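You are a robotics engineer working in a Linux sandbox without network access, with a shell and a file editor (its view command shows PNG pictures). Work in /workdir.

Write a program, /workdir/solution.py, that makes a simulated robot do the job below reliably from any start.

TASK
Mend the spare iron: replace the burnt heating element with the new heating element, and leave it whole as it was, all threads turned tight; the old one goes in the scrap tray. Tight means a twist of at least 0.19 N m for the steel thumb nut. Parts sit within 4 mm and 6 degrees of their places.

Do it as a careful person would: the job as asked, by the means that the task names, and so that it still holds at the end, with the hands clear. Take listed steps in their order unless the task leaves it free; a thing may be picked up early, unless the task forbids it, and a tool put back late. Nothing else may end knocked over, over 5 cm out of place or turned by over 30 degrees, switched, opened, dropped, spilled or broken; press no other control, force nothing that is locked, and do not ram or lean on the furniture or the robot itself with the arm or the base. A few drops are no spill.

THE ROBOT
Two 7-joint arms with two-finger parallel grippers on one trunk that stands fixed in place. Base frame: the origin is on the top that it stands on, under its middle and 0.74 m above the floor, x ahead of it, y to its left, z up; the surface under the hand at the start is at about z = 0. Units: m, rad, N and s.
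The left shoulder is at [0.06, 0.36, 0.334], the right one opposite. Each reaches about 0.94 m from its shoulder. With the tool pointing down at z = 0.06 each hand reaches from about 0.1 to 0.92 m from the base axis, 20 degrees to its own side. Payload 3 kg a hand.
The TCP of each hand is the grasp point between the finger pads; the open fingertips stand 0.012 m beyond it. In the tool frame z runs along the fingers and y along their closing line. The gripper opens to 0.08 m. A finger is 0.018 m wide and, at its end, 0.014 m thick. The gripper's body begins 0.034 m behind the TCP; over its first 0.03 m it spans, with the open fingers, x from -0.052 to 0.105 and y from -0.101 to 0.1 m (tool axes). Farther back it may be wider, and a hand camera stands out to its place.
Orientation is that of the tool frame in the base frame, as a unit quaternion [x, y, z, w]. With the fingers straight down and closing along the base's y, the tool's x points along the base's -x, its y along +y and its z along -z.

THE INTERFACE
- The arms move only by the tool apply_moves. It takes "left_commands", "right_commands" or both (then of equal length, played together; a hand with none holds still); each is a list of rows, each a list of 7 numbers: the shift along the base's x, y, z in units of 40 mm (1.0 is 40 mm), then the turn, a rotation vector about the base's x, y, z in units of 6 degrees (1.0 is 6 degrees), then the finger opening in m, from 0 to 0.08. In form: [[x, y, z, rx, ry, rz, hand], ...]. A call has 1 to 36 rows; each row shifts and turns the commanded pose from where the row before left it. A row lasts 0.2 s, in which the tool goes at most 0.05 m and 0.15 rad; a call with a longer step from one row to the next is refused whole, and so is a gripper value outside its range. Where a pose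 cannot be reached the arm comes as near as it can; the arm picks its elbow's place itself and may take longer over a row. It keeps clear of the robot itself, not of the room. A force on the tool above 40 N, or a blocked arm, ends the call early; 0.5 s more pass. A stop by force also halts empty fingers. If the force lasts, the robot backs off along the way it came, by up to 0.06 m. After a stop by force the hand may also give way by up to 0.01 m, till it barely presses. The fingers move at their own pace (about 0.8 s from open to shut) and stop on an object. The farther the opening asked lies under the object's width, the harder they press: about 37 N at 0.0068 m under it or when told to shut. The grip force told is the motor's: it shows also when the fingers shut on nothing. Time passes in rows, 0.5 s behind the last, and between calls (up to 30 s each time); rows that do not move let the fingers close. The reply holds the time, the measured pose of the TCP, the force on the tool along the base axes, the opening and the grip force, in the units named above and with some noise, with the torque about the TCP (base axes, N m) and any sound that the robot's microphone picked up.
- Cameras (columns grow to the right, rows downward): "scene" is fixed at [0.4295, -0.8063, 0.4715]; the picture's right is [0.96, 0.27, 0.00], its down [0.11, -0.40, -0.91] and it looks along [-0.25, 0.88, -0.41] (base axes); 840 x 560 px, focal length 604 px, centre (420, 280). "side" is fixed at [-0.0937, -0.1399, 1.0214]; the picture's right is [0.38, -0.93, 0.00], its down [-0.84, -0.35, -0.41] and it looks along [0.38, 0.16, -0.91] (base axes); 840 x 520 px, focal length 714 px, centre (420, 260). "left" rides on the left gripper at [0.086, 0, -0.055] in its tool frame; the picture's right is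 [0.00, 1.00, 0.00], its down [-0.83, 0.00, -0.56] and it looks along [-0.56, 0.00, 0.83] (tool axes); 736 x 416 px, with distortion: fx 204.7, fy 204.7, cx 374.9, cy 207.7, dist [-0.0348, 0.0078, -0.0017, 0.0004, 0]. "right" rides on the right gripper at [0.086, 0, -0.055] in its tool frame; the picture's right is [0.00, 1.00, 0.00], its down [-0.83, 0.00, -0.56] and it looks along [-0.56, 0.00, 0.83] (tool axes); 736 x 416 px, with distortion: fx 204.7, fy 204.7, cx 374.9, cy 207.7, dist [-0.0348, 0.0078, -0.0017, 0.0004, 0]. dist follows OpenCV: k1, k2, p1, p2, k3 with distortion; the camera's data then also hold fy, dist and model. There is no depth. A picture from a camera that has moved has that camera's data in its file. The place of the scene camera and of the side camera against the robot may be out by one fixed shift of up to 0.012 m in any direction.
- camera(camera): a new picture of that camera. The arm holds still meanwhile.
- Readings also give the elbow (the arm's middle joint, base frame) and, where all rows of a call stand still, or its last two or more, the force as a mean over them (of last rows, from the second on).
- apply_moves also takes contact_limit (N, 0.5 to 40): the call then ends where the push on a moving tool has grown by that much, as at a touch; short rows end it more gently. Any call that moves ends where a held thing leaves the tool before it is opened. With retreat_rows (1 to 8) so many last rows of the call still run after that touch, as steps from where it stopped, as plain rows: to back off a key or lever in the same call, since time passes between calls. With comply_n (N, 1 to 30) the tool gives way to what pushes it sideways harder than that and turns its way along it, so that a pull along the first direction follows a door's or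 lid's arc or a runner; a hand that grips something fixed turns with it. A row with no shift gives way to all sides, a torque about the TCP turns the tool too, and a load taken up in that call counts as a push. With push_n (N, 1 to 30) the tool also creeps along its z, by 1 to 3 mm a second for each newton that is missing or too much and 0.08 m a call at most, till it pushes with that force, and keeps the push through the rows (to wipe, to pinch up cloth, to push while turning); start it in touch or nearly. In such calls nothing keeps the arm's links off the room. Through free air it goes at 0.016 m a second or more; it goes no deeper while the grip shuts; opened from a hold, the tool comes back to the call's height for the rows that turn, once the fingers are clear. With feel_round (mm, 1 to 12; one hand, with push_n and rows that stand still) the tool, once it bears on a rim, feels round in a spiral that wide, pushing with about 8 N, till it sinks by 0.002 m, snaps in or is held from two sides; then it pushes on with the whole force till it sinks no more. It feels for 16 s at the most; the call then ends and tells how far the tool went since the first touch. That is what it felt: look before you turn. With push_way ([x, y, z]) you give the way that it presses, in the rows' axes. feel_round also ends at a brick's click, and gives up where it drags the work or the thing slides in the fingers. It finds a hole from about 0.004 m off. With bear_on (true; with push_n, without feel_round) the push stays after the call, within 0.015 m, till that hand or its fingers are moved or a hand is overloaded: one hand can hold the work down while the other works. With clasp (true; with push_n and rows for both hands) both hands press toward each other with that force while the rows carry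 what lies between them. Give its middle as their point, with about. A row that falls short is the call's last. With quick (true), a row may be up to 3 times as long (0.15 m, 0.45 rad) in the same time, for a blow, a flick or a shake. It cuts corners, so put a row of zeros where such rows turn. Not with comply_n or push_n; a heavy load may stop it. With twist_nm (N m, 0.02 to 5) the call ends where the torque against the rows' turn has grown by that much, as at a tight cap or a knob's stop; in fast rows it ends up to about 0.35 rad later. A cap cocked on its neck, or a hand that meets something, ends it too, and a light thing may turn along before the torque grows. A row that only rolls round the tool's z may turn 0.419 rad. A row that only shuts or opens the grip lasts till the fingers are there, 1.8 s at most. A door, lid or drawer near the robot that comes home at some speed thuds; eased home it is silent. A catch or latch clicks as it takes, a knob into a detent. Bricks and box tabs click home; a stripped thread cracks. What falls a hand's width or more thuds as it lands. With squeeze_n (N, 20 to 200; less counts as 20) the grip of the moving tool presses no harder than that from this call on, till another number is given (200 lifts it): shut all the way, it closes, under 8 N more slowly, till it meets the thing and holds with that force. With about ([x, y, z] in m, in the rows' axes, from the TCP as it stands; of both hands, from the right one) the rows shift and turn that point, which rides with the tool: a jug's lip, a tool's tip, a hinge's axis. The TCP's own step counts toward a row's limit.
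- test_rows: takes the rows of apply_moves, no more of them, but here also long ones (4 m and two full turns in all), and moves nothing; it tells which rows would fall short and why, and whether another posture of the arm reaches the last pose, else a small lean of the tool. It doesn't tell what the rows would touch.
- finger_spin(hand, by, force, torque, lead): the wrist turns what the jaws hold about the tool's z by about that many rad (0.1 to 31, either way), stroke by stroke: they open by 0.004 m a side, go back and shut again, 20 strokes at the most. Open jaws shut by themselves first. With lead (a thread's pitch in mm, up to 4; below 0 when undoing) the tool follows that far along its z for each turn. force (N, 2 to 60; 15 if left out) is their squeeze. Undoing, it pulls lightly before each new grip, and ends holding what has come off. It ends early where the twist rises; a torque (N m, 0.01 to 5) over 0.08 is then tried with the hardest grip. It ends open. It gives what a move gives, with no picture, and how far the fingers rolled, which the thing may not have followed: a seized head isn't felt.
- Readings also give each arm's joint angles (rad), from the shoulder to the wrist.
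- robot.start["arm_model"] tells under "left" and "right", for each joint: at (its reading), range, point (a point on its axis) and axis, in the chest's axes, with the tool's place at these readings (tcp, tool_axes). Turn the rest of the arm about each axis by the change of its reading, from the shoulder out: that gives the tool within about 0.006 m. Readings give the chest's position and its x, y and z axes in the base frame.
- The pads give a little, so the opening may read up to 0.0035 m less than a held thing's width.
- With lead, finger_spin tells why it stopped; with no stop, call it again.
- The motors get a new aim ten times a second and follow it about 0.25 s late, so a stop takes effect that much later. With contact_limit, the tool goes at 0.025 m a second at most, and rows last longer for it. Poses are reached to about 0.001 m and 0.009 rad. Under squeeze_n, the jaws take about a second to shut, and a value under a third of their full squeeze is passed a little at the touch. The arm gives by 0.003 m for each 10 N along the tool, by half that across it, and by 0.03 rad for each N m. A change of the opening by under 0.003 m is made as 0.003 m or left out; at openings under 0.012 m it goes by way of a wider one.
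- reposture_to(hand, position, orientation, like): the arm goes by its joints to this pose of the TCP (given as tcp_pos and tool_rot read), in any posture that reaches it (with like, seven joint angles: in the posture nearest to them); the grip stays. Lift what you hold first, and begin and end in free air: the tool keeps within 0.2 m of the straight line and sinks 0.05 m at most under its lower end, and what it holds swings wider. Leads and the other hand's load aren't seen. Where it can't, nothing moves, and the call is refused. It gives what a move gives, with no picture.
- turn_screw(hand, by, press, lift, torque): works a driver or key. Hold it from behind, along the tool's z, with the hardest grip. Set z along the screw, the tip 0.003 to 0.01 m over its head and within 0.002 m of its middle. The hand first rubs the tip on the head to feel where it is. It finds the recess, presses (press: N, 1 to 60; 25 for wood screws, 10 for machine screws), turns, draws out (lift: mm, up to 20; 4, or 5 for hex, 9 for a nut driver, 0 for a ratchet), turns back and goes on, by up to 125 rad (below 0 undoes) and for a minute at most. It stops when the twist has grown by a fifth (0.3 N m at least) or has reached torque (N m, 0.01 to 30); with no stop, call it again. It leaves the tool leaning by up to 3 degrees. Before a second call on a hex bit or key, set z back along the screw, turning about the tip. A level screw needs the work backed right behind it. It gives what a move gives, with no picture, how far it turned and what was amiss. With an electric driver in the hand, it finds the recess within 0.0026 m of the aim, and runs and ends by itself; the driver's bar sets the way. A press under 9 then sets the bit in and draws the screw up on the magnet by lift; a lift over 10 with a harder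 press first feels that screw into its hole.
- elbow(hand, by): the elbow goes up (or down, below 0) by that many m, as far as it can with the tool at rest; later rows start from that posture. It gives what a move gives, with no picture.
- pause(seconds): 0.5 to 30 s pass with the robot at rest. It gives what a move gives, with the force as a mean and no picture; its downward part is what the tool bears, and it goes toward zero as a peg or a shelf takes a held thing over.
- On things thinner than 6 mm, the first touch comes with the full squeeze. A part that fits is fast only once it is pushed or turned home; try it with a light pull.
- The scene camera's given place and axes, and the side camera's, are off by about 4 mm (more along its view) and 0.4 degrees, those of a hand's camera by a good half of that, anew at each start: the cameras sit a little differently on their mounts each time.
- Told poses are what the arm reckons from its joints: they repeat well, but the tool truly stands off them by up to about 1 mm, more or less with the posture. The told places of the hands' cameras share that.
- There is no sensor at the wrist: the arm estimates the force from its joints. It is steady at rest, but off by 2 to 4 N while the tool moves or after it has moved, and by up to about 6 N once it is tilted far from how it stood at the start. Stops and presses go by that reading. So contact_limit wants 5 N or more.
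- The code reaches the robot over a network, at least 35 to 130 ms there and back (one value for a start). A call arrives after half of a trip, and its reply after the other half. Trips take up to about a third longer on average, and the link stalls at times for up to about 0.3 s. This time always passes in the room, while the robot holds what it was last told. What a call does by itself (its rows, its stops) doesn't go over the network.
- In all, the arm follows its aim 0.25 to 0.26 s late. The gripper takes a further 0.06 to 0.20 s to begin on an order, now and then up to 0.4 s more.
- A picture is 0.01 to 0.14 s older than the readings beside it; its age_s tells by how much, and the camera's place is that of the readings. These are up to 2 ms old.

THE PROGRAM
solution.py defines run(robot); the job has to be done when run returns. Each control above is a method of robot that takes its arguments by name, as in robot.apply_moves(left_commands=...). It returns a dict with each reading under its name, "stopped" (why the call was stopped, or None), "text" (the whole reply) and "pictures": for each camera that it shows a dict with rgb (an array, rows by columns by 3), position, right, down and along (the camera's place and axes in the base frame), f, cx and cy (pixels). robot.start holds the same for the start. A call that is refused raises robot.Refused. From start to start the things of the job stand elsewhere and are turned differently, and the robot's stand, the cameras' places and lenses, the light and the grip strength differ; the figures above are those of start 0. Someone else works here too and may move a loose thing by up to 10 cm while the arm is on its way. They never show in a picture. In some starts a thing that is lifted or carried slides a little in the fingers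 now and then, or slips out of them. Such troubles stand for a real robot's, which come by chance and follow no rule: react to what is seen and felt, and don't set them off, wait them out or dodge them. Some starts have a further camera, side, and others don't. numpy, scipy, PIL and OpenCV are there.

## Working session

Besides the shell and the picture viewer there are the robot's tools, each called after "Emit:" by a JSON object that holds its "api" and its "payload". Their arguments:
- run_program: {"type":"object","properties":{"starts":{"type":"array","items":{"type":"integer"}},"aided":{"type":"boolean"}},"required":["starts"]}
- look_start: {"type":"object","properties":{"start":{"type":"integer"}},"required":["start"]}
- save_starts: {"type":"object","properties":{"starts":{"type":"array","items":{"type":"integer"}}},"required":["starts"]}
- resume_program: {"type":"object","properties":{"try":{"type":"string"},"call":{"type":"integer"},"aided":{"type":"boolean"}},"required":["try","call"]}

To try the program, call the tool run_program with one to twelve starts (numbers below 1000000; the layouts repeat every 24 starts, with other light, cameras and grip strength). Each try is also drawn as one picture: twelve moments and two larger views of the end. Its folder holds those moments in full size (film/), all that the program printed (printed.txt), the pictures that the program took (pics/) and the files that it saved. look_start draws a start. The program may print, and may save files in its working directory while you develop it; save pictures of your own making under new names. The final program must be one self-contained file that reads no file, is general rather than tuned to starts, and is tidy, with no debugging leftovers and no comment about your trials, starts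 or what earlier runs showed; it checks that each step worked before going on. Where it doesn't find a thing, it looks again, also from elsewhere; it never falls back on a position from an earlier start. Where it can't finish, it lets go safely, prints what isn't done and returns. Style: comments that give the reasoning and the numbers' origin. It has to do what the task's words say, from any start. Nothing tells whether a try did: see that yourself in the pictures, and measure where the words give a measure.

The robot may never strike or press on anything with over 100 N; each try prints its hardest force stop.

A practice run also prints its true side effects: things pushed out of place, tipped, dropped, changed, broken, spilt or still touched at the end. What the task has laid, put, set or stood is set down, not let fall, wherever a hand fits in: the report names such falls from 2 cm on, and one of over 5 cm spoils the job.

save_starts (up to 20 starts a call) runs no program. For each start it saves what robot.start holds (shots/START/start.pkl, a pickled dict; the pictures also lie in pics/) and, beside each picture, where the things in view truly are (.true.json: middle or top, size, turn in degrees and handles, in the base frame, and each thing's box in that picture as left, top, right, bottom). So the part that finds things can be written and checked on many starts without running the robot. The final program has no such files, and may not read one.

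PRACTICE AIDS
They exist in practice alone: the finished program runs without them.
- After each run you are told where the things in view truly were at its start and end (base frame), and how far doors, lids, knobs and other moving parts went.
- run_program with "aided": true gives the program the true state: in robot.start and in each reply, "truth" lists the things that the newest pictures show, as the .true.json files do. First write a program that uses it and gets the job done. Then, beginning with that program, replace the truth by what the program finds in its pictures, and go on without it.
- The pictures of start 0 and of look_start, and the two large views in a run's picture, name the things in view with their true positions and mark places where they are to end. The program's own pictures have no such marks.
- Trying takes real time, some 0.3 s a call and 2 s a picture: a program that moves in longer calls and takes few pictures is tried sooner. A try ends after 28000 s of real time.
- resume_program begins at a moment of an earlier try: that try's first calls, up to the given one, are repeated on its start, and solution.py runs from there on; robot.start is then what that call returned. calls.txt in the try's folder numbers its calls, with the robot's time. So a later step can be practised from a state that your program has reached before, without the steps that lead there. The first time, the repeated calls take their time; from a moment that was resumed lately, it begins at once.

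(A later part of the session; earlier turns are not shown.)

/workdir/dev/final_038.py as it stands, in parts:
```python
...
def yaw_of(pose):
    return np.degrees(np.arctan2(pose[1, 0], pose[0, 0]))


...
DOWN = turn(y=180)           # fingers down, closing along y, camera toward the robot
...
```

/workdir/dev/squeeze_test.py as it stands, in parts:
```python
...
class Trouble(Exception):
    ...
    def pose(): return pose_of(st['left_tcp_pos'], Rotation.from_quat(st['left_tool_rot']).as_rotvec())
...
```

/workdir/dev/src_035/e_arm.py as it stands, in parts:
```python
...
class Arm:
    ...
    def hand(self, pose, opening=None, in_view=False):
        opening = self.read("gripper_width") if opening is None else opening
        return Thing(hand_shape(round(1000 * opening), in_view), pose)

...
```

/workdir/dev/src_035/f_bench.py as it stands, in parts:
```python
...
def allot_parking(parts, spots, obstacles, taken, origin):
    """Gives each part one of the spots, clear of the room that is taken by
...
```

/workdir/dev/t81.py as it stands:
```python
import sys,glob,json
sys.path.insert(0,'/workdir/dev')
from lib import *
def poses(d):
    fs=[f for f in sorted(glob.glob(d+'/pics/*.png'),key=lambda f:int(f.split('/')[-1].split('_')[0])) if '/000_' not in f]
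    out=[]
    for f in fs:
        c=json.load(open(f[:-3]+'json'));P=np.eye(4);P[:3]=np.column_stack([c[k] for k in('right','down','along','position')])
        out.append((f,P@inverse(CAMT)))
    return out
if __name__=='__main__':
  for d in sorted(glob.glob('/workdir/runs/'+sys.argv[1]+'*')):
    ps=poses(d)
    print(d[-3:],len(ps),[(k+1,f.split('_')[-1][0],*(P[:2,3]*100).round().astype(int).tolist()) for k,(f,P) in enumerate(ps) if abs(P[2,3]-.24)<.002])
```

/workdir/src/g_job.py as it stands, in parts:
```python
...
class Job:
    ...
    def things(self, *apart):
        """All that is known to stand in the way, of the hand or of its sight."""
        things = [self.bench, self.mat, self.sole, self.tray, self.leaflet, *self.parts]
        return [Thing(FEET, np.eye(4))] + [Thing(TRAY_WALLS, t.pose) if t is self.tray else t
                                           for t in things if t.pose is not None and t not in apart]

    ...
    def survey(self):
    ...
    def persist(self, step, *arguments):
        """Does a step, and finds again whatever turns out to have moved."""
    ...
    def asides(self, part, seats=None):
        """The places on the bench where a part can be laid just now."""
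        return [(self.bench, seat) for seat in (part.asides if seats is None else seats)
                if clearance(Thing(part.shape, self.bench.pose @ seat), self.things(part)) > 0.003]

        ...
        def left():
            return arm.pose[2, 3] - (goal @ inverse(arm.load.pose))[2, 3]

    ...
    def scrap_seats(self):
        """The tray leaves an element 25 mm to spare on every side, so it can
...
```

Emit:
{"api": "run_program", "payload": {"starts": [152,153,154,155,156,157,158,159,160,161,162,163]}}

```text
start 152: the program ran to its end; ended at 2342 s after 726 calls; force stops 0; side effects: none; picture: runs/038_start152/film.png
truly, at the start (base frame, m): heating element middle [0.234, -0.344, 0.019], turned -151.0 degrees; iron cover middle [0.235, -0.097, 0.044], turned -90.0 degrees; iron handle middle [0.235, -0.091, 0.089], turned -90.0 degrees; steel thumb nut middle [0.235, -0.042, 0.134], turned -90.0 degrees; steel thumb nut middle [0.235, -0.14, 0.134], turned -90.0 degrees; scrap top [0.268, 0.196, 0.004], turned -79.0 degrees; olive t-shirt middle [0.373, -0.596, 0.049], its own corners (two of the hem, then the upper outer ends) [[0.39, -0.675, 0.006], [0.361, -0.58, 0.005], [0.481, -0.667, 0.017], [0.317, -0.66, 0.005]], the middle of its top edge [0.41, -0.513, 0.011], 11% lying open; spare iron leaflet middle [0.5, -0.114, 0.133], turned -90.0 degrees; spare part board middle [0.297, -0.358, 0.004], turned -79.0 degrees; tee tub middle [0.39, -0.595, 0.04], turned -90.0 degrees; scrap tray middle [0.268, 0.196, 0.015], turned -79.0 degrees; spare iron sole middle [0.235, -0.1, 0.074], turned -90.0 degrees; repair mat middle [0.235, -0.1, 0.008], turned -90.0 degrees
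truly, at the end (base frame, m): heating element middle [0.233, -0.087, 0.029], turned -90.0 degrees; iron cover middle [0.234, -0.098, 0.044], turned -90.0 degrees; iron handle middle [0.233, -0.091, 0.089], turned -91.0 degrees; steel thumb nut middle [0.234, -0.042, 0.134], turned 70.0 degrees; steel thumb nut middle [0.233, -0.14, 0.134], turned 128.0 degrees; burnt heating element middle [0.288, 0.181, 0.015], turned -79.0 degrees; scrap top [0.268, 0.196, 0.004], turned -79.0 degrees; olive t-shirt middle [0.373, -0.596, 0.049], its own corners (two of the hem, then the upper outer ends) [[0.39, -0.675, 0.006], [0.361, -0.58, 0.005], [0.481, -0.667, 0.017], [0.317, -0.66, 0.005]], the middle of its top edge [0.41, -0.513, 0.011], 11% lying open; tee tub middle [0.39, -0.595, 0.04], turned -90.0 degrees; pressing cloth middle [0.168, -0.613, 0.023], its own corners [[0.121, -0.691, 0.026], [0.22, -0.686, 0.01], [0.213, -0.539, 0.03], [0.079, -0.554, 0.029]], 31% lying open; cloth dish middle [0.17, -0.62, 0.013], turned -90.0 degrees; spare part board middle [0.297, -0.358, 0.004], turned -79.0 degrees
truly, parts that move: door turns from 0 (shut) to 100 (open) degrees: 0 at the start, 0 to 0 on the way, 0 at the end

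start 153: the program ran to its end; ended at 2482 s after 725 calls; force stops 0; side effects: none; picture: runs/038_start153/film.png
truly, at the start (base frame, m): heating element middle [0.309, -0.298, 0.019], turned -176.0 degrees; iron cover middle [0.235, -0.097, 0.044], turned -90.0 degrees; iron handle middle [0.235, -0.091, 0.089], turned -90.0 degrees; steel thumb nut middle [0.235, -0.042, 0.134], turned -90.0 degrees; steel thumb nut middle [0.235, -0.14, 0.134], turned -90.0 degrees; scrap top [0.279, 0.185, 0.004], turned -89.0 degrees; spare iron leaflet middle [0.512, -0.187, 0.133], turned -91.0 degrees; spare part board middle [0.315, -0.36, 0.004], turned -90.0 degrees; olive t-shirt middle [0.373, -0.596, 0.049], its own corners (two of the hem, then the upper outer ends) [[0.39, -0.675, 0.006], [0.361, -0.58, 0.005], [0.481, -0.667, 0.017], [0.317, -0.66, 0.005]], the middle of its top edge [0.41, -0.513, 0.011], 11% lying open; scrap tray middle [0.279, 0.185, 0.015], turned -89.0 degrees; tee tub middle [0.39, -0.595, 0.04], turned -90.0 degrees; spare iron sole middle [0.235, -0.1, 0.074], turned -90.0 degrees; repair mat middle [0.235, -0.1, 0.008], turned -90.0 degrees; pressing cloth middle [0.168, -0.613, 0.023], its own corners [[0.121, -0.691, 0.026], [0.22, -0.686, 0.01], [0.213, -0.539, 0.03], [0.079, -0.554, 0.029]], 31% lying open
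truly, at the end (base frame, m): heating element middle [0.233, -0.088, 0.029], turned -90.0 degrees; iron cover middle [0.234, -0.097, 0.044], turned -90.0 degrees; iron handle middle [0.233, -0.091, 0.089], turned -90.0 degrees; steel thumb nut middle [0.233, -0.042, 0.134], turned -3.0 degrees; steel thumb nut middle [0.234, -0.14, 0.134], turned 19.0 degrees; burnt heating element middle [0.28, 0.172, 0.015], turned -89.0 degrees; scrap top [0.279, 0.185, 0.004], turned -89.0 degrees; olive t-shirt middle [0.373, -0.596, 0.049], its own corners (two of the hem, then the upper outer ends) [[0.39, -0.675, 0.006], [0.361, -0.58, 0.005], [0.481, -0.667, 0.017], [0.317, -0.66, 0.005]], the middle of its top edge [0.41, -0.513, 0.011], 11% lying open; tee tub middle [0.39, -0.595, 0.04], turned -90.0 degrees; pressing cloth middle [0.168, -0.613, 0.023], its own corners [[0.121, -0.691, 0.026], [0.22, -0.686, 0.01], [0.213, -0.539, 0.03], [0.079, -0.554, 0.029]], 31% lying open; cloth dish middle [0.17, -0.62, 0.013], turned -90.0 degrees; spare part board middle [0.315, -0.359, 0.004], turned -90.0 degrees; door lever middle [0.672, 0.712, 0.281], turned to -0.0 degrees (shut 0.0, open 40.0)
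truly, parts that move: door lever turns from 0 (shut) to 40 (open) degrees: -0 at the start, -0 to -0 on the way, -0 at the end

start 154: the program ran to its end; ended at 2463 s after 738 calls; force stops 0; side effects: none; picture: runs/038_start154/film.png
truly, at the start (base frame, m): heating element middle [0.378, -0.287, 0.016], turned -86.0 degrees; iron cover middle [0.235, -0.097, 0.044], turned -90.0 degrees; iron handle middle [0.235, -0.091, 0.089], turned -90.0 degrees; steel thumb nut middle [0.235, -0.042, 0.134], turned -90.0 degrees; steel thumb nut middle [0.235, -0.14, 0.134], turned -90.0 degrees; scrap top [0.316, 0.185, 0.004], turned -105.0 degrees; spare iron leaflet middle [0.535, -0.1, 0.133], turned -90.0 degrees; spare part board middle [0.315, -0.36, 0.004], turned -90.0 degrees; scrap tray middle [0.316, 0.185, 0.015], turned -105.0 degrees; spare iron sole middle [0.235, -0.1, 0.074], turned -90.0 degrees
truly, at the end (base frame, m): heating element middle [0.234, -0.087, 0.029], turned -90.0 degrees; iron cover middle [0.233, -0.096, 0.044], turned -91.0 degrees; iron handle middle [0.233, -0.091, 0.089], turned -90.0 degrees; steel thumb nut middle [0.233, -0.042, 0.134], turned -176.0 degrees; steel thumb nut middle [0.233, -0.14, 0.134], turned 56.0 degrees; burnt heating element middle [0.312, 0.173, 0.015], turned -105.0 degrees; scrap top [0.316, 0.185, 0.004], turned -105.0 degrees; olive t-shirt middle [0.372, -0.596, 0.049], its own corners (two of the hem, then the upper outer ends) [[0.39, -0.675, 0.006], [0.361, -0.58, 0.005], [0.481, -0.667, 0.017], [0.316, -0.66, 0.005]], the middle of its top edge [0.41, -0.513, 0.011], 11% lying open; tee tub middle [0.39, -0.595, 0.04], turned -90.0 degrees; pressing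 cloth middle [0.167, -0.613, 0.023], its own corners [[0.12, -0.691, 0.026], [0.22, -0.686, 0.01], [0.213, -0.539, 0.03], [0.079, -0.554, 0.029]], 31% lying open; cloth dish middle [0.17, -0.62, 0.013], turned -90.0 degrees; spare part board middle [0.315, -0.361, 0.004], turned -90.0 degrees

start 155: the program ran to its end; ended at 2330 s after 690 calls; force stops 0; side effects: none; picture: runs/038_start155/film.png
truly, at the start (base frame, m): heating element middle [0.281, -0.391, 0.019], turned -164.0 degrees; iron cover middle [0.235, -0.097, 0.044], turned -90.0 degrees; iron handle middle [0.235, -0.091, 0.089], turned -90.0 degrees; steel thumb nut middle [0.235, -0.042, 0.134], turned -90.0 degrees; steel thumb nut middle [0.235, -0.14, 0.134], turned -90.0 degrees; scrap top [0.304, 0.215, 0.004], turned -89.0 degrees; olive t-shirt middle [0.373, -0.596, 0.049], its own corners (two of the hem, then the upper outer ends) [[0.39, -0.675, 0.006], [0.361, -0.58, 0.005], [0.481, -0.667, 0.017], [0.317, -0.66, 0.005]], the middle of its top edge [0.41, -0.513, 0.011], 11% lying open; spare iron leaflet middle [0.505, -0.101, 0.133], turned -91.0 degrees; tee tub middle [0.39, -0.595, 0.04], turned -90.0 degrees; spare part board middle [0.286, -0.354, 0.004], turned -88.0 degrees; scrap tray middle [0.304, 0.215, 0.015], turned -89.0 degrees; spare iron sole middle [0.235, -0.1, 0.074], turned -90.0 degrees
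truly, at the end (base frame, m): heating element middle [0.234, -0.087, 0.029], turned -90.0 degrees; iron cover middle [0.234, -0.097, 0.044], turned -90.0 degrees; iron handle middle [0.234, -0.09, 0.089], turned -91.0 degrees; steel thumb nut middle [0.234, -0.041, 0.134], turned 14.0 degrees; steel thumb nut middle [0.234, -0.139, 0.134], turned 115.0 degrees; burnt heating element middle [0.304, 0.202, 0.015], turned -89.0 degrees; scrap top [0.304, 0.215, 0.004], turned -89.0 degrees; olive t-shirt middle [0.373, -0.596, 0.049], its own corners (two of the hem, then the upper outer ends) [[0.39, -0.675, 0.006], [0.361, -0.58, 0.005], [0.481, -0.667, 0.017], [0.317, -0.66, 0.005]], the middle of its top edge [0.41, -0.513, 0.011], 11% lying open; tee tub middle [0.39, -0.595, 0.04], turned -90.0 degrees; pressing cloth middle [0.168, -0.613, 0.023], its own corners [[0.121, -0.691, 0.026], [0.22, -0.686, 0.01], [0.213, -0.539, 0.03], [0.079, -0.554, 0.029]], 31% lying open; cloth dish middle [0.17, -0.62, 0.013], turned -90.0 degrees; spare part board middle [0.286, -0.354, 0.004], turned -88.0 degrees
truly, parts that move: door lever turns from 0 (shut) to 40 (open) degrees: -0 at the start, -0 to -0 on the way, -0 at the end

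start 156: the program ran to its end; ended at 2134 s after 701 calls; force stops 0; side effects: none; picture: runs/038_start156/film.png
truly, at the start (base frame, m): heating element middle [0.278, -0.325, 0.019], turned -56.0 degrees; iron cover middle [0.235, -0.047, 0.044], turned -90.0 degrees; iron handle middle [0.235, -0.041, 0.089], turned -90.0 degrees; steel thumb nut middle [0.235, 0.008, 0.134], turned -90.0 degrees; steel thumb nut middle [0.235, -0.09, 0.134], turned -90.0 degrees; scrap top [0.325, 0.269, 0.004], turned -101.0 degrees; spare iron leaflet middle [0.502, -0.138, 0.133], turned -87.0 degrees; scrap tray middle [0.325, 0.269, 0.015], turned -101.0 degrees; spare part board middle [0.303, -0.308, 0.004], turned -97.0 degrees; spare iron sole middle [0.235, -0.05, 0.074], turned -90.0 degrees; repair mat middle [0.235, -0.05, 0.008], turned -90.0 degrees; olive t-shirt middle [0.372, -0.546, 0.049], its own corners (two of the hem, then the upper outer ends) [[0.39, -0.625, 0.006], [0.361, -0.53, 0.005], [0.481, -0.617, 0.017], [0.316, -0.61, 0.005]], the middle of its top edge [0.41, -0.463, 0.011], 11% lying open; tee tub middle [0.39, -0.545, 0.04], turned -90.0 degrees
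truly, at the end (base frame, m): heating element middle [0.234, -0.037, 0.029], turned -89.0 degrees; iron cover middle [0.235, -0.046, 0.044], turned -90.0 degrees; iron handle middle [0.234, -0.04, 0.089], turned -89.0 degrees; steel thumb nut middle [0.233, 0.009, 0.134], turned 67.0 degrees; steel thumb nut middle [0.235, -0.089, 0.134], turned 21.0 degrees; burnt heating element middle [0.323, 0.256, 0.015], turned -101.0 degrees; scrap top [0.325, 0.269, 0.004], turned -101.0 degrees; olive t-shirt middle [0.372, -0.546, 0.049], its own corners (two of the hem, then the upper outer ends) [[0.39, -0.625, 0.006], [0.361, -0.53, 0.005], [0.481, -0.617, 0.017], [0.316, -0.61, 0.005]], the middle of its top edge [0.41, -0.463, 0.011], 11% lying open; tee tub middle [0.39, -0.545, 0.04], turned -90.0 degrees; pressing cloth middle [0.167, -0.563, 0.023], its own corners [[0.12, -0.641, 0.026], [0.22, -0.636, 0.01], [0.213, -0.489, 0.03], [0.079, -0.504, 0.029]], 31% lying open; cloth dish middle [0.17, -0.57, 0.013], turned -90.0 degrees; spare part board middle [0.303, -0.308, 0.004], turned -97.0 degrees; scrap tray middle [0.325, 0.269, 0.015], turned -101.0 degrees

start 157: the program ran to its end; ended at 565 s after 178 calls; force stops 0; side effects: none; picture: runs/038_start157/film.png
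truly, at the start (base frame, m): heating element middle [0.246, -0.296, 0.019], turned -99.0 degrees; iron cover middle [0.235, -0.047, 0.044], turned -90.0 degrees; iron handle middle [0.235, -0.041, 0.089], turned -90.0 degrees; steel thumb nut middle [0.235, 0.008, 0.134], turned -90.0 degrees; steel thumb nut middle [0.235, -0.09, 0.134], turned -90.0 degrees; scrap top [0.267, 0.233, 0.004], turned -105.0 degrees; spare iron leaflet middle [0.515, -0.051, 0.133], turned -94.0 degrees; spare part board middle [0.296, -0.311, 0.004], turned -94.0 degrees; spare iron sole middle [0.235, -0.05, 0.074], turned -90.0 degrees; repair mat middle [0.235, -0.05, 0.008], turned -90.0 degrees; scrap tray middle [0.267, 0.233, 0.015], turned -105.0 degrees
truly, at the end (base frame, m): heating element middle [0.246, -0.296, 0.019], turned -99.0 degrees; iron cover middle [0.235, -0.047, 0.044], turned -90.0 degrees; iron handle middle [0.235, -0.041, 0.089], turned -90.0 degrees; steel thumb nut middle [0.49, 0.385, 0.009], turned 18.0 degrees; steel thumb nut middle [0.235, -0.09, 0.134], turned -90.0 degrees; scrap top [0.267, 0.233, 0.004], turned -105.0 degrees; olive t-shirt middle [0.372, -0.546, 0.049], its own corners (two of the hem, then the upper outer ends) [[0.39, -0.625, 0.006], [0.361, -0.53, 0.005], [0.481, -0.617, 0.017], [0.316, -0.61, 0.005]], the middle of its top edge [0.41, -0.463, 0.011], 11% lying open; spare iron sole middle [0.235, -0.05, 0.074], turned -90.0 degrees; tee tub middle [0.39, -0.545, 0.04], turned -90.0 degrees; repair mat middle [0.235, -0.05, 0.008], turned -90.0 degrees; spare iron leaflet middle [0.515, -0.051, 0.133], turned -94.0 degrees; scrap tray middle [0.267, 0.233, 0.015], turned -105.0 degrees; pressing cloth middle [0.167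, -0.563, 0.023], its own corners [[0.12, -0.641, 0.026], [0.22, -0.636, 0.01], [0.213, -0.489, 0.03], [0.079, -0.504, 0.029]], 31% lying open; cloth dish middle [0.17, -0.57, 0.013], turned -90.0 degrees; spare part board middle [0.296, -0.311, 0.004], turned -94.0 degrees
Stopped because the left hand did not get to [0.3  0.   0.22] stopped in row 3 (left hand): the arm was blocked (forearm on something outside); the commanded pose is now the measured one. Not done: taking the iron apart; putting the burnt element in the scrap tray; fitting the new element, the cover and the handle; turning the nuts tight; checking the work; drawing the hand back.

start 158: the program ran to its end; ended at 1932 s after 605 calls; force stops 0; side effects: none; picture: runs/038_start158/film.png
truly, at the start (base frame, m): heating element middle [0.348, -0.326, 0.023], turned -26.0 degrees; iron cover middle [0.285, -0.097, 0.044], turned -90.0 degrees; iron handle middle [0.285, -0.091, 0.089], turned -90.0 degrees; steel thumb nut middle [0.285, -0.042, 0.134], turned -90.0 degrees; steel thumb nut middle [0.285, -0.14, 0.134], turned -90.0 degrees; scrap top [0.332, 0.21, 0.004], turned -80.0 degrees; spare iron leaflet middle [0.562, -0.114, 0.133], turned -89.0 degrees; spare part board middle [0.376, -0.365, 0.004], turned -91.0 degrees; olive t-shirt middle [0.423, -0.596, 0.049], its own corners (two of the hem, then the upper outer ends) [[0.44, -0.675, 0.006], [0.411, -0.58, 0.005], [0.531, -0.667, 0.017], [0.367, -0.66, 0.005]], the middle of its top edge [0.46, -0.513, 0.011], 11% lying open; tee tub middle [0.44, -0.595, 0.04], turned -90.0 degrees; scrap tray middle [0.332, 0.21, 0.015], turned -80.0 degrees; spare iron sole middle [0.285, -0.1, 0.074],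 turned -90.0 degrees; repair mat middle [0.285, -0.1, 0.008], turned -90.0 degrees
truly, at the end (base frame, m): heating element middle [0.285, -0.087, 0.029], turned -89.0 degrees; iron cover middle [0.284, -0.096, 0.044], turned -90.0 degrees; iron handle middle [0.284, -0.09, 0.089], turned -89.0 degrees; steel thumb nut middle [0.284, -0.041, 0.134], turned 56.0 degrees; steel thumb nut middle [0.285, -0.139, 0.134], turned 1.0 degrees; burnt heating element middle [0.334, 0.197, 0.015], turned -80.0 degrees; scrap top [0.332, 0.21, 0.004], turned -80.0 degrees; olive t-shirt middle [0.423, -0.596, 0.049], its own corners (two of the hem, then the upper outer ends) [[0.44, -0.675, 0.006], [0.411, -0.58, 0.005], [0.531, -0.667, 0.017], [0.367, -0.66, 0.005]], the middle of its top edge [0.46, -0.513, 0.011], 11% lying open; tee tub middle [0.44, -0.595, 0.04], turned -90.0 degrees; pressing cloth middle [0.218, -0.613, 0.023], its own corners [[0.171, -0.691, 0.026], [0.27, -0.686, 0.01], [0.263, -0.538, 0.03], [0.129, -0.554, 0.029]], 31% lying open; cloth dish middle [0.22, -0.62, 0.013], turned -90.0 degrees; spare part board middle [0.376, -0.365, 0.004], turned -91.0 degrees
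truly, parts that move: door lever turns from 0 (shut) to 40 (open) degrees: -0 at the start, -0 to -0 on the way, -0 at the end

start 159: the program ran to its end; ended at 2240 s after 668 calls; force stops 0; side effects: none; picture: runs/038_start159/film.png
truly, at the start (base frame, m): heating element middle [0.27, -0.302, 0.019], turned 165.0 degrees; iron cover middle [0.285, -0.047, 0.044], turned -90.0 degrees; iron handle middle [0.285, -0.041, 0.089], turned -90.0 degrees; steel thumb nut middle [0.285, 0.008, 0.134], turned -90.0 degrees; steel thumb nut middle [0.285, -0.09, 0.134], turned -90.0 degrees; scrap top [0.328, 0.27, 0.004], turned -92.0 degrees; spare iron leaflet middle [0.563, -0.096, 0.133], turned -91.0 degrees; spare iron sole middle [0.285, -0.05, 0.074], turned -90.0 degrees; scrap tray middle [0.328, 0.27, 0.015], turned -92.0 degrees; repair mat middle [0.285, -0.05, 0.008], turned -90.0 degrees; spare part board middle [0.302, -0.312, 0.004], turned -108.0 degrees; olive t-shirt middle [0.422, -0.546, 0.049], its own corners (two of the hem, then the upper outer ends) [[0.44, -0.625, 0.006], [0.411, -0.53, 0.005], [0.531, -0.617, 0.017], [0.366, -0.61, 0.005]], the middle of its top edge [0.46, -0.463, 0.011], 11% lying open
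truly, at the end (base frame, m): heating element middle [0.284, -0.031, 0.029], turned -88.0 degrees; iron cover middle [0.285, -0.04, 0.044], turned -88.0 degrees; iron handle middle [0.284, -0.034, 0.089], turned -87.0 degrees; steel thumb nut middle [0.283, 0.014, 0.134], turned 0.0 degrees; steel thumb nut middle [0.287, -0.084, 0.134], turned -36.0 degrees; burnt heating element middle [0.327, 0.256, 0.015], turned -92.0 degrees; scrap top [0.328, 0.27, 0.004], turned -92.0 degrees; olive t-shirt middle [0.422, -0.546, 0.049], its own corners (two of the hem, then the upper outer ends) [[0.44, -0.625, 0.006], [0.411, -0.53, 0.005], [0.531, -0.617, 0.017], [0.366, -0.61, 0.005]], the middle of its top edge [0.46, -0.463, 0.011], 11% lying open; tee tub middle [0.44, -0.545, 0.04], turned -90.0 degrees; pressing cloth middle [0.217, -0.563, 0.023], its own corners [[0.17, -0.641, 0.026], [0.27, -0.636, 0.01], [0.263, -0.489, 0.03], [0.129, -0.504, 0.029]], 31% lying open; cloth dish middle [0.22, -0.57, 0.013], turned -90.0 degrees; spare part board middle [0.302, -0.312, 0.004], turned -108.0 degrees; scrap tray middle [0.328, 0.27, 0.015], turned -92.0 degrees

start 160: the program ran to its end; ended at 2041 s after 670 calls; force stops 0; side effects: none; picture: runs/038_start160/film.png
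truly, at the start (base frame, m): heating element middle [0.32, -0.266, 0.019], turned -163.0 degrees; iron cover middle [0.335, -0.047, 0.044], turned -90.0 degrees; iron handle middle [0.335, -0.041, 0.089], turned -90.0 degrees; steel thumb nut middle [0.335, 0.008, 0.134], turned -90.0 degrees; steel thumb nut middle [0.335, -0.09, 0.134], turned -90.0 degrees; scrap top [0.401, 0.241, 0.004], turned -77.0 degrees; spare iron leaflet middle [0.616, -0.045, 0.133], turned -94.0 degrees; scrap tray middle [0.401, 0.241, 0.015], turned -77.0 degrees; spare iron sole middle [0.335, -0.05, 0.074], turned -90.0 degrees; spare part board middle [0.411, -0.305, 0.004], turned -84.0 degrees; repair mat middle [0.335, -0.05, 0.008], turned -90.0 degrees
truly, at the end (base frame, m): heating element middle [0.334, -0.038, 0.029], turned -90.0 degrees; iron cover middle [0.334, -0.047, 0.044], turned -90.0 degrees; iron handle middle [0.335, -0.041, 0.089], turned -90.0 degrees; steel thumb nut middle [0.334, 0.008, 0.134], turned -174.0 degrees; steel thumb nut middle [0.334, -0.09, 0.134], turned -75.0 degrees; burnt heating element middle [0.404, 0.228, 0.015], turned -77.0 degrees; scrap top [0.401, 0.241, 0.004], turned -77.0 degrees; olive t-shirt middle [0.472, -0.546, 0.049], its own corners (two of the hem, then the upper outer ends) [[0.49, -0.625, 0.006], [0.461, -0.53, 0.005], [0.581, -0.617, 0.017], [0.416, -0.61, 0.005]], the middle of its top edge [0.51, -0.463, 0.011], 11% lying open; pressing cloth middle [0.267, -0.563, 0.023], its own corners [[0.22, -0.641, 0.026], [0.32, -0.636, 0.01], [0.313, -0.489, 0.03], [0.179, -0.504, 0.029]], 31% lying open; tee tub middle [0.49, -0.545, 0.04], turned -90.0 degrees; cloth dish middle [0.27, -0.57, 0.013], turned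 -90.0 degrees; spare part board middle [0.411, -0.305, 0.004], turned -84.0 degrees
truly, parts that move: door lever turns from 0 (shut) to 40 (open) degrees: -0 at the start, -0 to -0 on the way, -0 at the end

start 161: the program ran to its end; ended at 2166 s after 697 calls; force stops 0; side effects: none; picture: runs/038_start161/film.png
truly, at the start (base frame, m): heating element middle [0.337, -0.26, 0.019], turned -164.0 degrees; iron cover middle [0.285, -0.047, 0.044], turned -90.0 degrees; iron handle middle [0.285, -0.041, 0.089], turned -90.0 degrees; steel thumb nut middle [0.285, 0.008, 0.134], turned -90.0 degrees; steel thumb nut middle [0.285, -0.09, 0.134], turned -90.0 degrees; scrap top [0.355, 0.269, 0.004], turned -88.0 degrees; spare iron leaflet middle [0.562, -0.026, 0.133], turned -92.0 degrees; scrap tray middle [0.355, 0.269, 0.015], turned -88.0 degrees; spare part board middle [0.362, -0.309, 0.004], turned -86.0 degrees; spare iron sole middle [0.285, -0.05, 0.074], turned -90.0 degrees; olive t-shirt middle [0.423, -0.546, 0.049], its own corners (two of the hem, then the upper outer ends) [[0.44, -0.625, 0.006], [0.411, -0.53, 0.005], [0.531, -0.617, 0.017], [0.367, -0.61, 0.005]], the middle of its top edge [0.46, -0.463, 0.011], 11% lying open; repair mat middle [0.285, -0.05, 0.008], turned -90.0 degrees; tee tub middle [0.44, -0.545, 0.04], turned -90.0 degrees
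truly, at the end (base frame, m): heating element middle [0.283, -0.034, 0.029], turned -90.0 degrees; iron cover middle [0.284, -0.043, 0.044], turned -90.0 degrees; iron handle middle [0.283, -0.038, 0.089], turned -89.0 degrees; steel thumb nut middle [0.283, 0.012, 0.134], turned -167.0 degrees; steel thumb nut middle [0.284, -0.086, 0.134], turned 20.0 degrees; burnt heating element middle [0.355, 0.256, 0.015], turned -88.0 degrees; scrap top [0.355, 0.269, 0.004], turned -88.0 degrees; olive t-shirt middle [0.423, -0.546, 0.049], its own corners (two of the hem, then the upper outer ends) [[0.44, -0.625, 0.006], [0.411, -0.53, 0.005], [0.531, -0.617, 0.017], [0.367, -0.61, 0.005]], the middle of its top edge [0.46, -0.463, 0.011], 11% lying open; tee tub middle [0.44, -0.545, 0.04], turned -90.0 degrees; pressing cloth middle [0.218, -0.563, 0.023], its own corners [[0.171, -0.641, 0.026], [0.27, -0.636, 0.01], [0.263, -0.488, 0.03], [0.129, -0.504, 0.029]], 31% lying open; cloth dish middle [0.22, -0.57, 0.013], turned -90.0 degrees; spare part board middle [0.362, -0.309, 0.004], turned -86.0 degrees; scrap tray middle [0.355, 0.269, 0.015], turned -88.0 degrees
truly, parts that move: door lever turns from 0 (shut) to 40 (open) degrees: -0 at the start, -0 to -0 on the way, -0 at the end

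start 162: the program ran to its end; ended at 2248 s after 744 calls; force stops 0; side effects: none; picture: runs/038_start162/film.png
truly, at the start (base frame, m): heating element middle [0.382, -0.284, 0.017], turned -180.0 degrees; iron cover middle [0.335, 0.003, 0.044], turned -90.0 degrees; iron handle middle [0.335, 0.009, 0.089], turned -90.0 degrees; steel thumb nut middle [0.335, 0.058, 0.134], turned -90.0 degrees; steel thumb nut middle [0.335, -0.04, 0.134], turned -90.0 degrees; scrap top [0.387, 0.322, 0.004], turned -95.0 degrees; spare iron leaflet middle [0.594, 0.073, 0.133], turned -90.0 degrees; scrap tray middle [0.387, 0.322, 0.015], turned -95.0 degrees; spare part board middle [0.476, -0.26, 0.004], turned -94.0 degrees; spare iron sole middle [0.335, 0.0, 0.074], turned -90.0 degrees; repair mat middle [0.335, 0.0, 0.008], turned -90.0 degrees
truly, at the end (base frame, m): heating element middle [0.334, 0.015, 0.029], turned -90.0 degrees; iron cover middle [0.334, 0.006, 0.044], turned -90.0 degrees; iron handle middle [0.334, 0.013, 0.089], turned -90.0 degrees; steel thumb nut middle [0.334, 0.061, 0.134], turned -167.0 degrees; steel thumb nut middle [0.334, -0.037, 0.134], turned 120.0 degrees; burnt heating element middle [0.386, 0.309, 0.015], turned -95.0 degrees; scrap top [0.387, 0.322, 0.004], turned -95.0 degrees; olive t-shirt middle [0.473, -0.496, 0.049], its own corners (two of the hem, then the upper outer ends) [[0.49, -0.575, 0.006], [0.461, -0.48, 0.005], [0.581, -0.567, 0.017], [0.416, -0.56, 0.005]], the middle of its top edge [0.51, -0.413, 0.011], 11% lying open; pressing cloth middle [0.268, -0.513, 0.023], its own corners [[0.221, -0.591, 0.026], [0.32, -0.586, 0.01], [0.313, -0.438, 0.03], [0.179, -0.454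, 0.029]], 31% lying open; tee tub middle [0.49, -0.495, 0.04], turned -90.0 degrees; cloth dish middle [0.27, -0.52, 0.013], turned -90.0 degrees; scrap tray middle [0.387, 0.322, 0.015], turned -95.0 degrees; spare part board middle [0.476, -0.26, 0.004], turned -94.0 degrees
truly, parts that move: door lever turns from 0 (shut) to 40 (open) degrees: -0 at the start, -0 to -0 on the way, -0 at the end

start 163: the program ran to its end; ended at 2312 s after 738 calls; force stops 0; side effects: none; picture: runs/038_start163/film.png
truly, at the start (base frame, m): heating element middle [0.335, -0.264, 0.019], turned 172.0 degrees; iron cover middle [0.235, -0.047, 0.044], turned -90.0 degrees; iron handle middle [0.235, -0.041, 0.089], turned -90.0 degrees; steel thumb nut middle [0.235, 0.008, 0.134], turned -90.0 degrees; steel thumb nut middle [0.235, -0.09, 0.134], turned -90.0 degrees; scrap top [0.274, 0.255, 0.004], turned -88.0 degrees; spare iron leaflet middle [0.535, -0.05, 0.133], turned -90.0 degrees; spare part board middle [0.317, -0.311, 0.004], turned -87.0 degrees; olive t-shirt middle [0.373, -0.546, 0.049], its own corners (two of the hem, then the upper outer ends) [[0.39, -0.625, 0.006], [0.361, -0.53, 0.005], [0.481, -0.617, 0.017], [0.317, -0.61, 0.005]], the middle of its top edge [0.41, -0.463, 0.011], 11% lying open; tee tub middle [0.39, -0.545, 0.04], turned -90.0 degrees; scrap tray middle [0.274, 0.255, 0.015], turned -88.0 degrees; spare iron sole middle [0.235, -0.05, 0.074], turned -90.0 degrees
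truly, at the end (base frame, m): heating element middle [0.234, -0.036, 0.029], turned -90.0 degrees; iron cover middle [0.234, -0.045, 0.044], turned -90.0 degrees; iron handle middle [0.233, -0.039, 0.089], turned -90.0 degrees; steel thumb nut middle [0.234, 0.01, 0.134], turned -160.0 degrees; steel thumb nut middle [0.233, -0.088, 0.134], turned -17.0 degrees; burnt heating element middle [0.286, 0.243, 0.015], turned -89.0 degrees; scrap top [0.274, 0.255, 0.004], turned -88.0 degrees; olive t-shirt middle [0.373, -0.546, 0.049], its own corners (two of the hem, then the upper outer ends) [[0.39, -0.625, 0.006], [0.361, -0.53, 0.005], [0.481, -0.617, 0.017], [0.317, -0.61, 0.005]], the middle of its top edge [0.41, -0.463, 0.011], 11% lying open; tee tub middle [0.39, -0.545, 0.04], turned -90.0 degrees; pressing cloth middle [0.168, -0.563, 0.023], its own corners [[0.121, -0.641, 0.026], [0.22, -0.636, 0.01], [0.213, -0.489, 0.03], [0.079, -0.504, 0.029]], 31% lying open; cloth dish middle [0.17, -0.57, 0.013], turned -90.0 degrees; spare part board middle [0.317, -0.312, 0.004], turned -87.0 degrees; door lever middle [0.672, 0.762, 0.281], turned to -0.0 degrees (shut 0.0, open 40.0); scrap tray middle [0.274, 0.255, 0.015], turned -88.0 degrees
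truly, parts that move: door lever turns from 0 (shut) to 40 (open) degrees: -0 at the start, -0 to -0 on the way, -0 at the end
```

```bash
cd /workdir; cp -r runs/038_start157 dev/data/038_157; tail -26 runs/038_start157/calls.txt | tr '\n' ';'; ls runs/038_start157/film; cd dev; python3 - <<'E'
from t81 import *
ps=poses('/workdir/runs/038_start157')
for i,(f,P) in list(enumerate(ps))[-6:]:print(i+1,P[:3,3].round(3),round(yaw_of(P@DOWN)))
E
```

```text
153 530.8 s apply_moves;154 532.0 s apply_moves;155 533.1 s apply_moves;156 534.1 s apply_moves;157 535.2 s apply_moves;158 536.8 s apply_moves;159 536.9 s camera;160 539.9 s apply_moves;161 541.1 s apply_moves;162 542.2 s apply_moves;163 543.2 s apply_moves;164 544.4 s apply_moves;165 545.9 s apply_moves;166 548.5 s apply_moves;167 550.3 s apply_moves;168 551.8 s apply_moves;169 551.9 s camera;170 553.4 s apply_moves;171 555.1 s apply_moves;172 556.1 s apply_moves;173 559.1 s apply_moves;174 560.2 s apply_moves;175 561.4 s apply_moves;176 562.5 s apply_moves;177 564.2 s apply_moves;178 565.4 s apply_moves;00_0s.png
01_20s.png
02_43s.png
03_64s.png
04_109s.png
05_162s.png
06_202s.png
07_268s.png
08_320s.png
09_390s.png
10_490s.png
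11_565s.png
25 [0.235 0.007 0.15 ] -8
26 [0.235 0.008 0.148] 72
27 [0.234 0.008 0.15 ] -19
28 [0.234 0.008 0.18 ] 72
29 [0.489 0.383 0.068] -135
30 [0.489 0.384 0.058] -135
```

View /workdir/runs/038_start157/film.png

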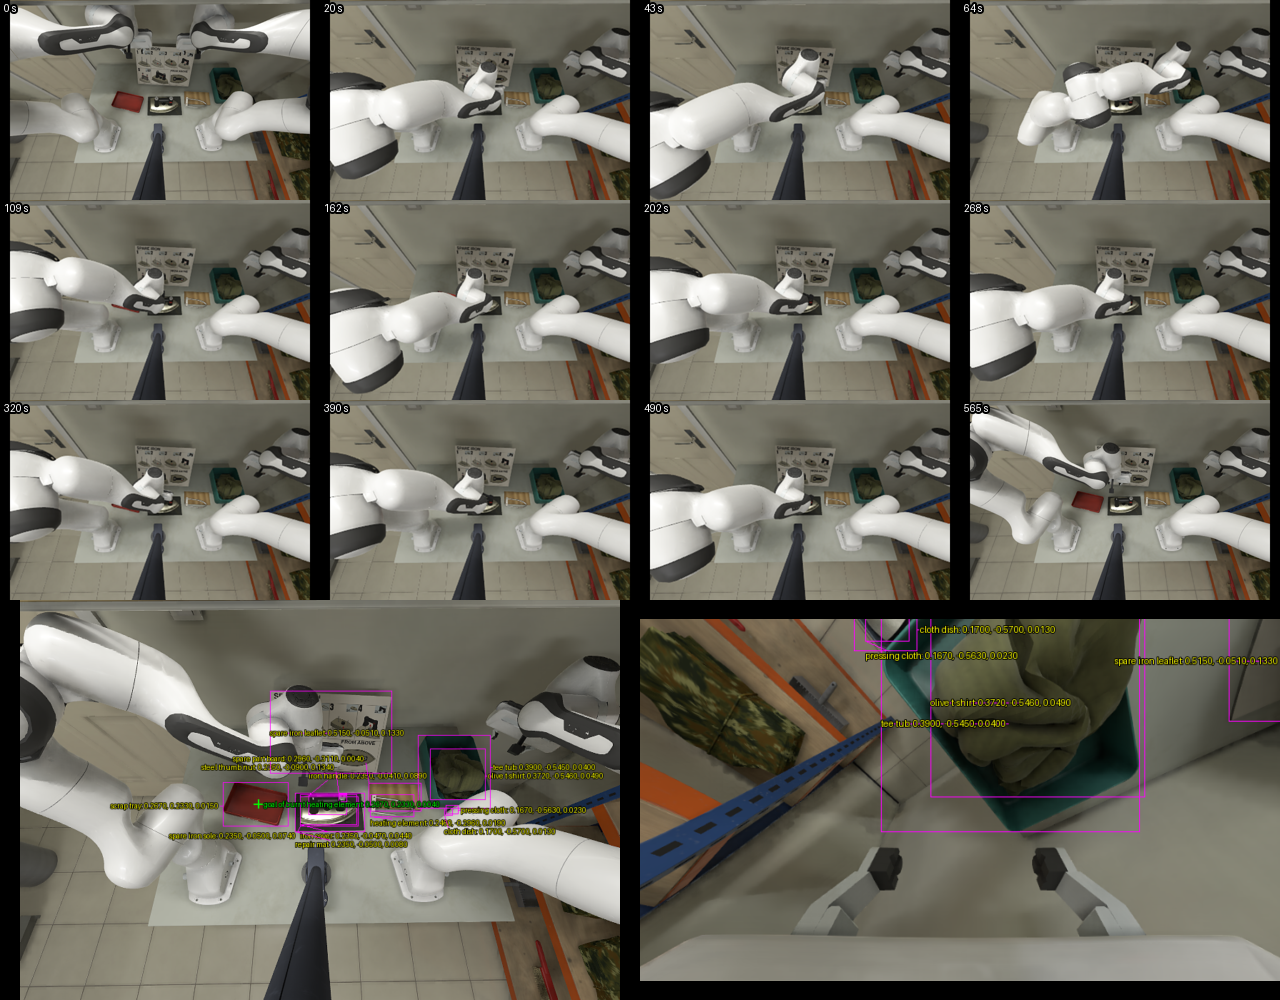

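```bash
cd /workdir && sed -n 138,160p runs/038_start157/calls.txt | tr '\n' ';'; cat > /tmp/x8.py <<'E'


def mend(j):
    j.survey()
    stack = [j.cover, j.handle, *j.nuts[::-1]]
    hands = [j.left.hand(pose @ j.burnt.grips[0].pose) for pose in (j.burnt.pose, j.tray.pose @ j.scrap_seats()[0][1])]
    allot_parking(stack, j.parking, j.things(*stack), hands + [j.tray], j.bench.pose[:3, 3])
    j.persist(j.unscrew, j.nuts[0])
    j.persist(j.bring, j.nuts[0], j.asides(j.nuts[0]), 0.015)


Job.mend = mend
E
cp /tmp/x8.py dev/x8.py; cat dev/t74.py; cat > solution.py <<'E'
def run(robot):
    s = robot.start
    print(s['left_tcp_pos'], s['left_tool_rot'], s['left_joint angles'], s['left_elbow'], s.get('stopped'))
    print([l for l in s['text'].split('\n') if not l.startswith(('left_', 'right_', 'chest'))])
E
```

```text
138 501.1 s finger_spin;139 501.2 s camera;140 502.4 s elbow;141 505.8 s apply_moves;142 505.9 s camera;143 514.1 s finger_spin;144 515.7 s apply_moves;145 517.3 s apply_moves;146 517.4 s camera;147 522.3 s apply_moves;148 525.4 s elbow;149 526.5 s apply_moves;150 527.5 s apply_moves;151 528.5 s apply_moves;152 529.7 s apply_moves;153 530.8 s apply_moves;154 532.0 s apply_moves;155 533.1 s apply_moves;156 534.1 s apply_moves;157 535.2 s apply_moves;158 536.8 s apply_moves;159 536.9 s camera;160 539.9 s apply_moves;from rep import *
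np.set_printoptions(precision=2,suppress=True,linewidth=200)
def trace(name,a,b,rows=()):
    r=Run(name);j=job_at(r,a);c=j.left.chain
    def line(q):
        P,p,ax=c.place(q);s=c.swing(p);rm=c.room(q)
        return f"{(P[:3,3]*1000).round().astype(int)} yaw {yaw_of(P@DOWN):.0f} q {np.array(q)} swing {s[0]:.0f}/{s[1]:.0f} shelf,mast,sh,tall {(rm[7:]*1000).round().astype(int)}"
    for n in range(a,b+1):
        nm,k,rp=r.log[n-1]
        if n in rows:
            q=np.array(r.reads[n-2]['left_joint angles']);P=c.place(q)[0]
            for row in k['left_commands']:
                row=np.array(row);P=nudged(P,np.r_[row[:3]*.04,np.radians(row[3:6]*6)],P[:3,3]);q=c.posture(P,q,swung=False);print('      ',line(q))
        if nm!='camera':print(n,nm[:5],len(k.get('left_commands',())),'t',r.reads[n-1]['t'],line(np.array(r.reads[n-1]['left_joint angles'])))
    return r,j
if __name__=='__main__':
    r,j=trace('034_start131',25,37,(35,));print(r.log[34][2]['text'][:600]);print(r.reads[34]['right_joint angles'],r.reads[34]['right_elbow'],r.reads[34]['left_elbow'])
```

Emit:
{"api": "resume_program", "payload": {"try": "038_start157", "call": 147}}

```text
start 157: the program ran to its end; ended at 522 s after 0 calls; force stops 0; side effects: si nut0 is still touched; picture: runs/039_start157/film.png
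truly, at the start (base frame, m): heating element middle [0.246, -0.296, 0.019], turned -99.0 degrees; iron cover middle [0.235, -0.047, 0.044], turned -90.0 degrees; iron handle middle [0.235, -0.041, 0.089], turned -90.0 degrees; steel thumb nut middle [0.235, 0.008, 0.134], turned -90.0 degrees; steel thumb nut middle [0.235, -0.09, 0.134], turned -90.0 degrees; scrap top [0.267, 0.233, 0.004], turned -105.0 degrees; spare iron leaflet middle [0.515, -0.051, 0.133], turned -94.0 degrees; spare part board middle [0.296, -0.311, 0.004], turned -94.0 degrees; spare iron sole middle [0.235, -0.05, 0.074], turned -90.0 degrees; repair mat middle [0.235, -0.05, 0.008], turned -90.0 degrees; scrap tray middle [0.267, 0.233, 0.015], turned -105.0 degrees
truly, at the end (base frame, m): heating element middle [0.246, -0.296, 0.019], turned -99.0 degrees; iron cover middle [0.235, -0.047, 0.044], turned -90.0 degrees; iron handle middle [0.235, -0.041, 0.089], turned -90.0 degrees; steel thumb nut middle [0.332, 0.153, 0.171], turned 146.0 degrees; steel thumb nut middle [0.235, -0.09, 0.134], turned -90.0 degrees; scrap top [0.267, 0.233, 0.004], turned -105.0 degrees; scrap tray middle [0.267, 0.233, 0.015], turned -105.0 degrees; olive t-shirt middle [0.372, -0.546, 0.049], its own corners (two of the hem, then the upper outer ends) [[0.39, -0.625, 0.006], [0.361, -0.53, 0.005], [0.481, -0.617, 0.017], [0.316, -0.61, 0.005]], the middle of its top edge [0.41, -0.463, 0.011], 11% lying open; tee tub middle [0.39, -0.545, 0.04], turned -90.0 degrees; spare iron sole middle [0.235, -0.05, 0.074], turned -90.0 degrees; spare iron leaflet middle [0.515, -0.051, 0.133], turned -94.0 degrees; repair mat middle [0.235, -0.05, 0.008], turned -90.0 degrees; pressing cloth middle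 [0.167, -0.563, 0.023], its own corners [[0.12, -0.641, 0.026], [0.22, -0.636, 0.01], [0.213, -0.489, 0.03], [0.079, -0.504, 0.029]], 31% lying open; cloth dish middle [0.17, -0.57, 0.013], turned -90.0 degrees; spare part board middle [0.296, -0.311, 0.004], turned -94.0 degrees
[0.3318, 0.1526, 0.1799] [0.065, 0.998, -0.001, 0.002] [0.159, -0.396, 0.572, 2.883, 0.367, 0.625, 0.262] [-0.0039, 0.3251, 0.6522] None
['t: 522.3', "left joints allow a turn about the tool's z of: [4.887, -2.269]", 'head pan, tilt: [-0.01, 1.162]']
```

Emit:
{"api": "resume_program", "payload": {"try": "038_start157", "call": 148}}

```text
start 157: the program ran to its end; ended at 525 s after 0 calls; force stops 0; side effects: si nut0 is still touched; picture: runs/040_start157/film.png
truly, at the start (base frame, m): heating element middle [0.246, -0.296, 0.019], turned -99.0 degrees; iron cover middle [0.235, -0.047, 0.044], turned -90.0 degrees; iron handle middle [0.235, -0.041, 0.089], turned -90.0 degrees; steel thumb nut middle [0.235, 0.008, 0.134], turned -90.0 degrees; steel thumb nut middle [0.235, -0.09, 0.134], turned -90.0 degrees; scrap top [0.267, 0.233, 0.004], turned -105.0 degrees; spare iron leaflet middle [0.515, -0.051, 0.133], turned -94.0 degrees; spare part board middle [0.296, -0.311, 0.004], turned -94.0 degrees; spare iron sole middle [0.235, -0.05, 0.074], turned -90.0 degrees; repair mat middle [0.235, -0.05, 0.008], turned -90.0 degrees; scrap tray middle [0.267, 0.233, 0.015], turned -105.0 degrees
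truly, at the end (base frame, m): heating element middle [0.246, -0.296, 0.019], turned -99.0 degrees; iron cover middle [0.235, -0.047, 0.044], turned -90.0 degrees; iron handle middle [0.235, -0.041, 0.089], turned -90.0 degrees; steel thumb nut middle [0.332, 0.153, 0.17], turned 138.0 degrees; steel thumb nut middle [0.235, -0.09, 0.134], turned -90.0 degrees; scrap top [0.267, 0.233, 0.004], turned -105.0 degrees; scrap tray middle [0.267, 0.233, 0.015], turned -105.0 degrees; olive t-shirt middle [0.372, -0.546, 0.049], its own corners (two of the hem, then the upper outer ends) [[0.39, -0.625, 0.006], [0.361, -0.53, 0.005], [0.481, -0.617, 0.017], [0.316, -0.61, 0.005]], the middle of its top edge [0.41, -0.463, 0.011], 11% lying open; tee tub middle [0.39, -0.545, 0.04], turned -90.0 degrees; spare iron sole middle [0.235, -0.05, 0.074], turned -90.0 degrees; spare iron leaflet middle [0.515, -0.051, 0.133], turned -94.0 degrees; repair mat middle [0.235, -0.05, 0.008], turned -90.0 degrees; pressing cloth middle [0.167, -0.563, 0.023], its own corners [[0.12, -0.641, 0.026], [0.22, -0.636, 0.01], [0.213, -0.489, 0.03], [0.079, -0.504, 0.029]], 31% lying open; cloth dish middle [0.17, -0.57, 0.013], turned -90.0 degrees; spare part board middle [0.296, -0.311, 0.004], turned -94.0 degrees
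[0.3319, 0.1524, 0.1796] [0.064, 0.998, 0.0, -0.003] [1.719, -0.778, -1.223, 2.815, -0.962, 0.932, 1.199] [0.1671, 0.5481, 0.5792] None
['t: 525.4', 'head pan, tilt: [-0.01, 1.162]']
```

Emit:
{"api": "resume_program", "payload": {"try": "038_start157", "call": 146}}

```text
start 157: the program ran to its end; ended at 517 s after 0 calls; force stops 0; side effects: si nut0 is still touched; picture: runs/041_start157/film.png
truly, at the start (base frame, m): heating element middle [0.246, -0.296, 0.019], turned -99.0 degrees; iron cover middle [0.235, -0.047, 0.044], turned -90.0 degrees; iron handle middle [0.235, -0.041, 0.089], turned -90.0 degrees; steel thumb nut middle [0.235, 0.008, 0.134], turned -90.0 degrees; steel thumb nut middle [0.235, -0.09, 0.134], turned -90.0 degrees; scrap top [0.267, 0.233, 0.004], turned -105.0 degrees; spare iron leaflet middle [0.515, -0.051, 0.133], turned -94.0 degrees; spare part board middle [0.296, -0.311, 0.004], turned -94.0 degrees; spare iron sole middle [0.235, -0.05, 0.074], turned -90.0 degrees; repair mat middle [0.235, -0.05, 0.008], turned -90.0 degrees; scrap tray middle [0.267, 0.233, 0.015], turned -105.0 degrees
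truly, at the end (base frame, m): heating element middle [0.246, -0.296, 0.019], turned -99.0 degrees; iron cover middle [0.235, -0.047, 0.044], turned -90.0 degrees; iron handle middle [0.235, -0.041, 0.089], turned -90.0 degrees; steel thumb nut middle [0.234, 0.008, 0.17], turned -134.0 degrees; steel thumb nut middle [0.235, -0.09, 0.134], turned -90.0 degrees; scrap top [0.267, 0.233, 0.004], turned -105.0 degrees; spare iron sole middle [0.235, -0.05, 0.074], turned -90.0 degrees; repair mat middle [0.235, -0.05, 0.008], turned -90.0 degrees; olive t-shirt middle [0.372, -0.546, 0.049], its own corners (two of the hem, then the upper outer ends) [[0.39, -0.625, 0.006], [0.361, -0.53, 0.005], [0.481, -0.617, 0.017], [0.316, -0.61, 0.005]], the middle of its top edge [0.41, -0.463, 0.011], 11% lying open; tee tub middle [0.39, -0.545, 0.04], turned -90.0 degrees; scrap tray middle [0.267, 0.233, 0.015], turned -105.0 degrees; spare iron leaflet middle [0.515, -0.051, 0.133], turned -94.0 degrees; pressing cloth middle [0.167, -0.563, 0.023], its own corners [[0.12, -0.641, 0.026], [0.22, -0.636, 0.01], [0.213, -0.489, 0.03], [0.079, -0.504, 0.029]], 31% lying open; cloth dish middle [0.17, -0.57, 0.013], turned -90.0 degrees; spare part board middle [0.296, -0.311, 0.004], turned -94.0 degrees
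[0.2339, 0.008, 0.1799] [-0.591, 0.806, 0.0, 0.0] [0.003, -0.435, 1.196, 2.704, 0.642, 0.714, 1.916] [-0.0461, 0.2839, 0.6331] None
['taken']
```

```bash
cd /workdir && cp dev/final_038.py solution.py
```

```text
(no output)
```

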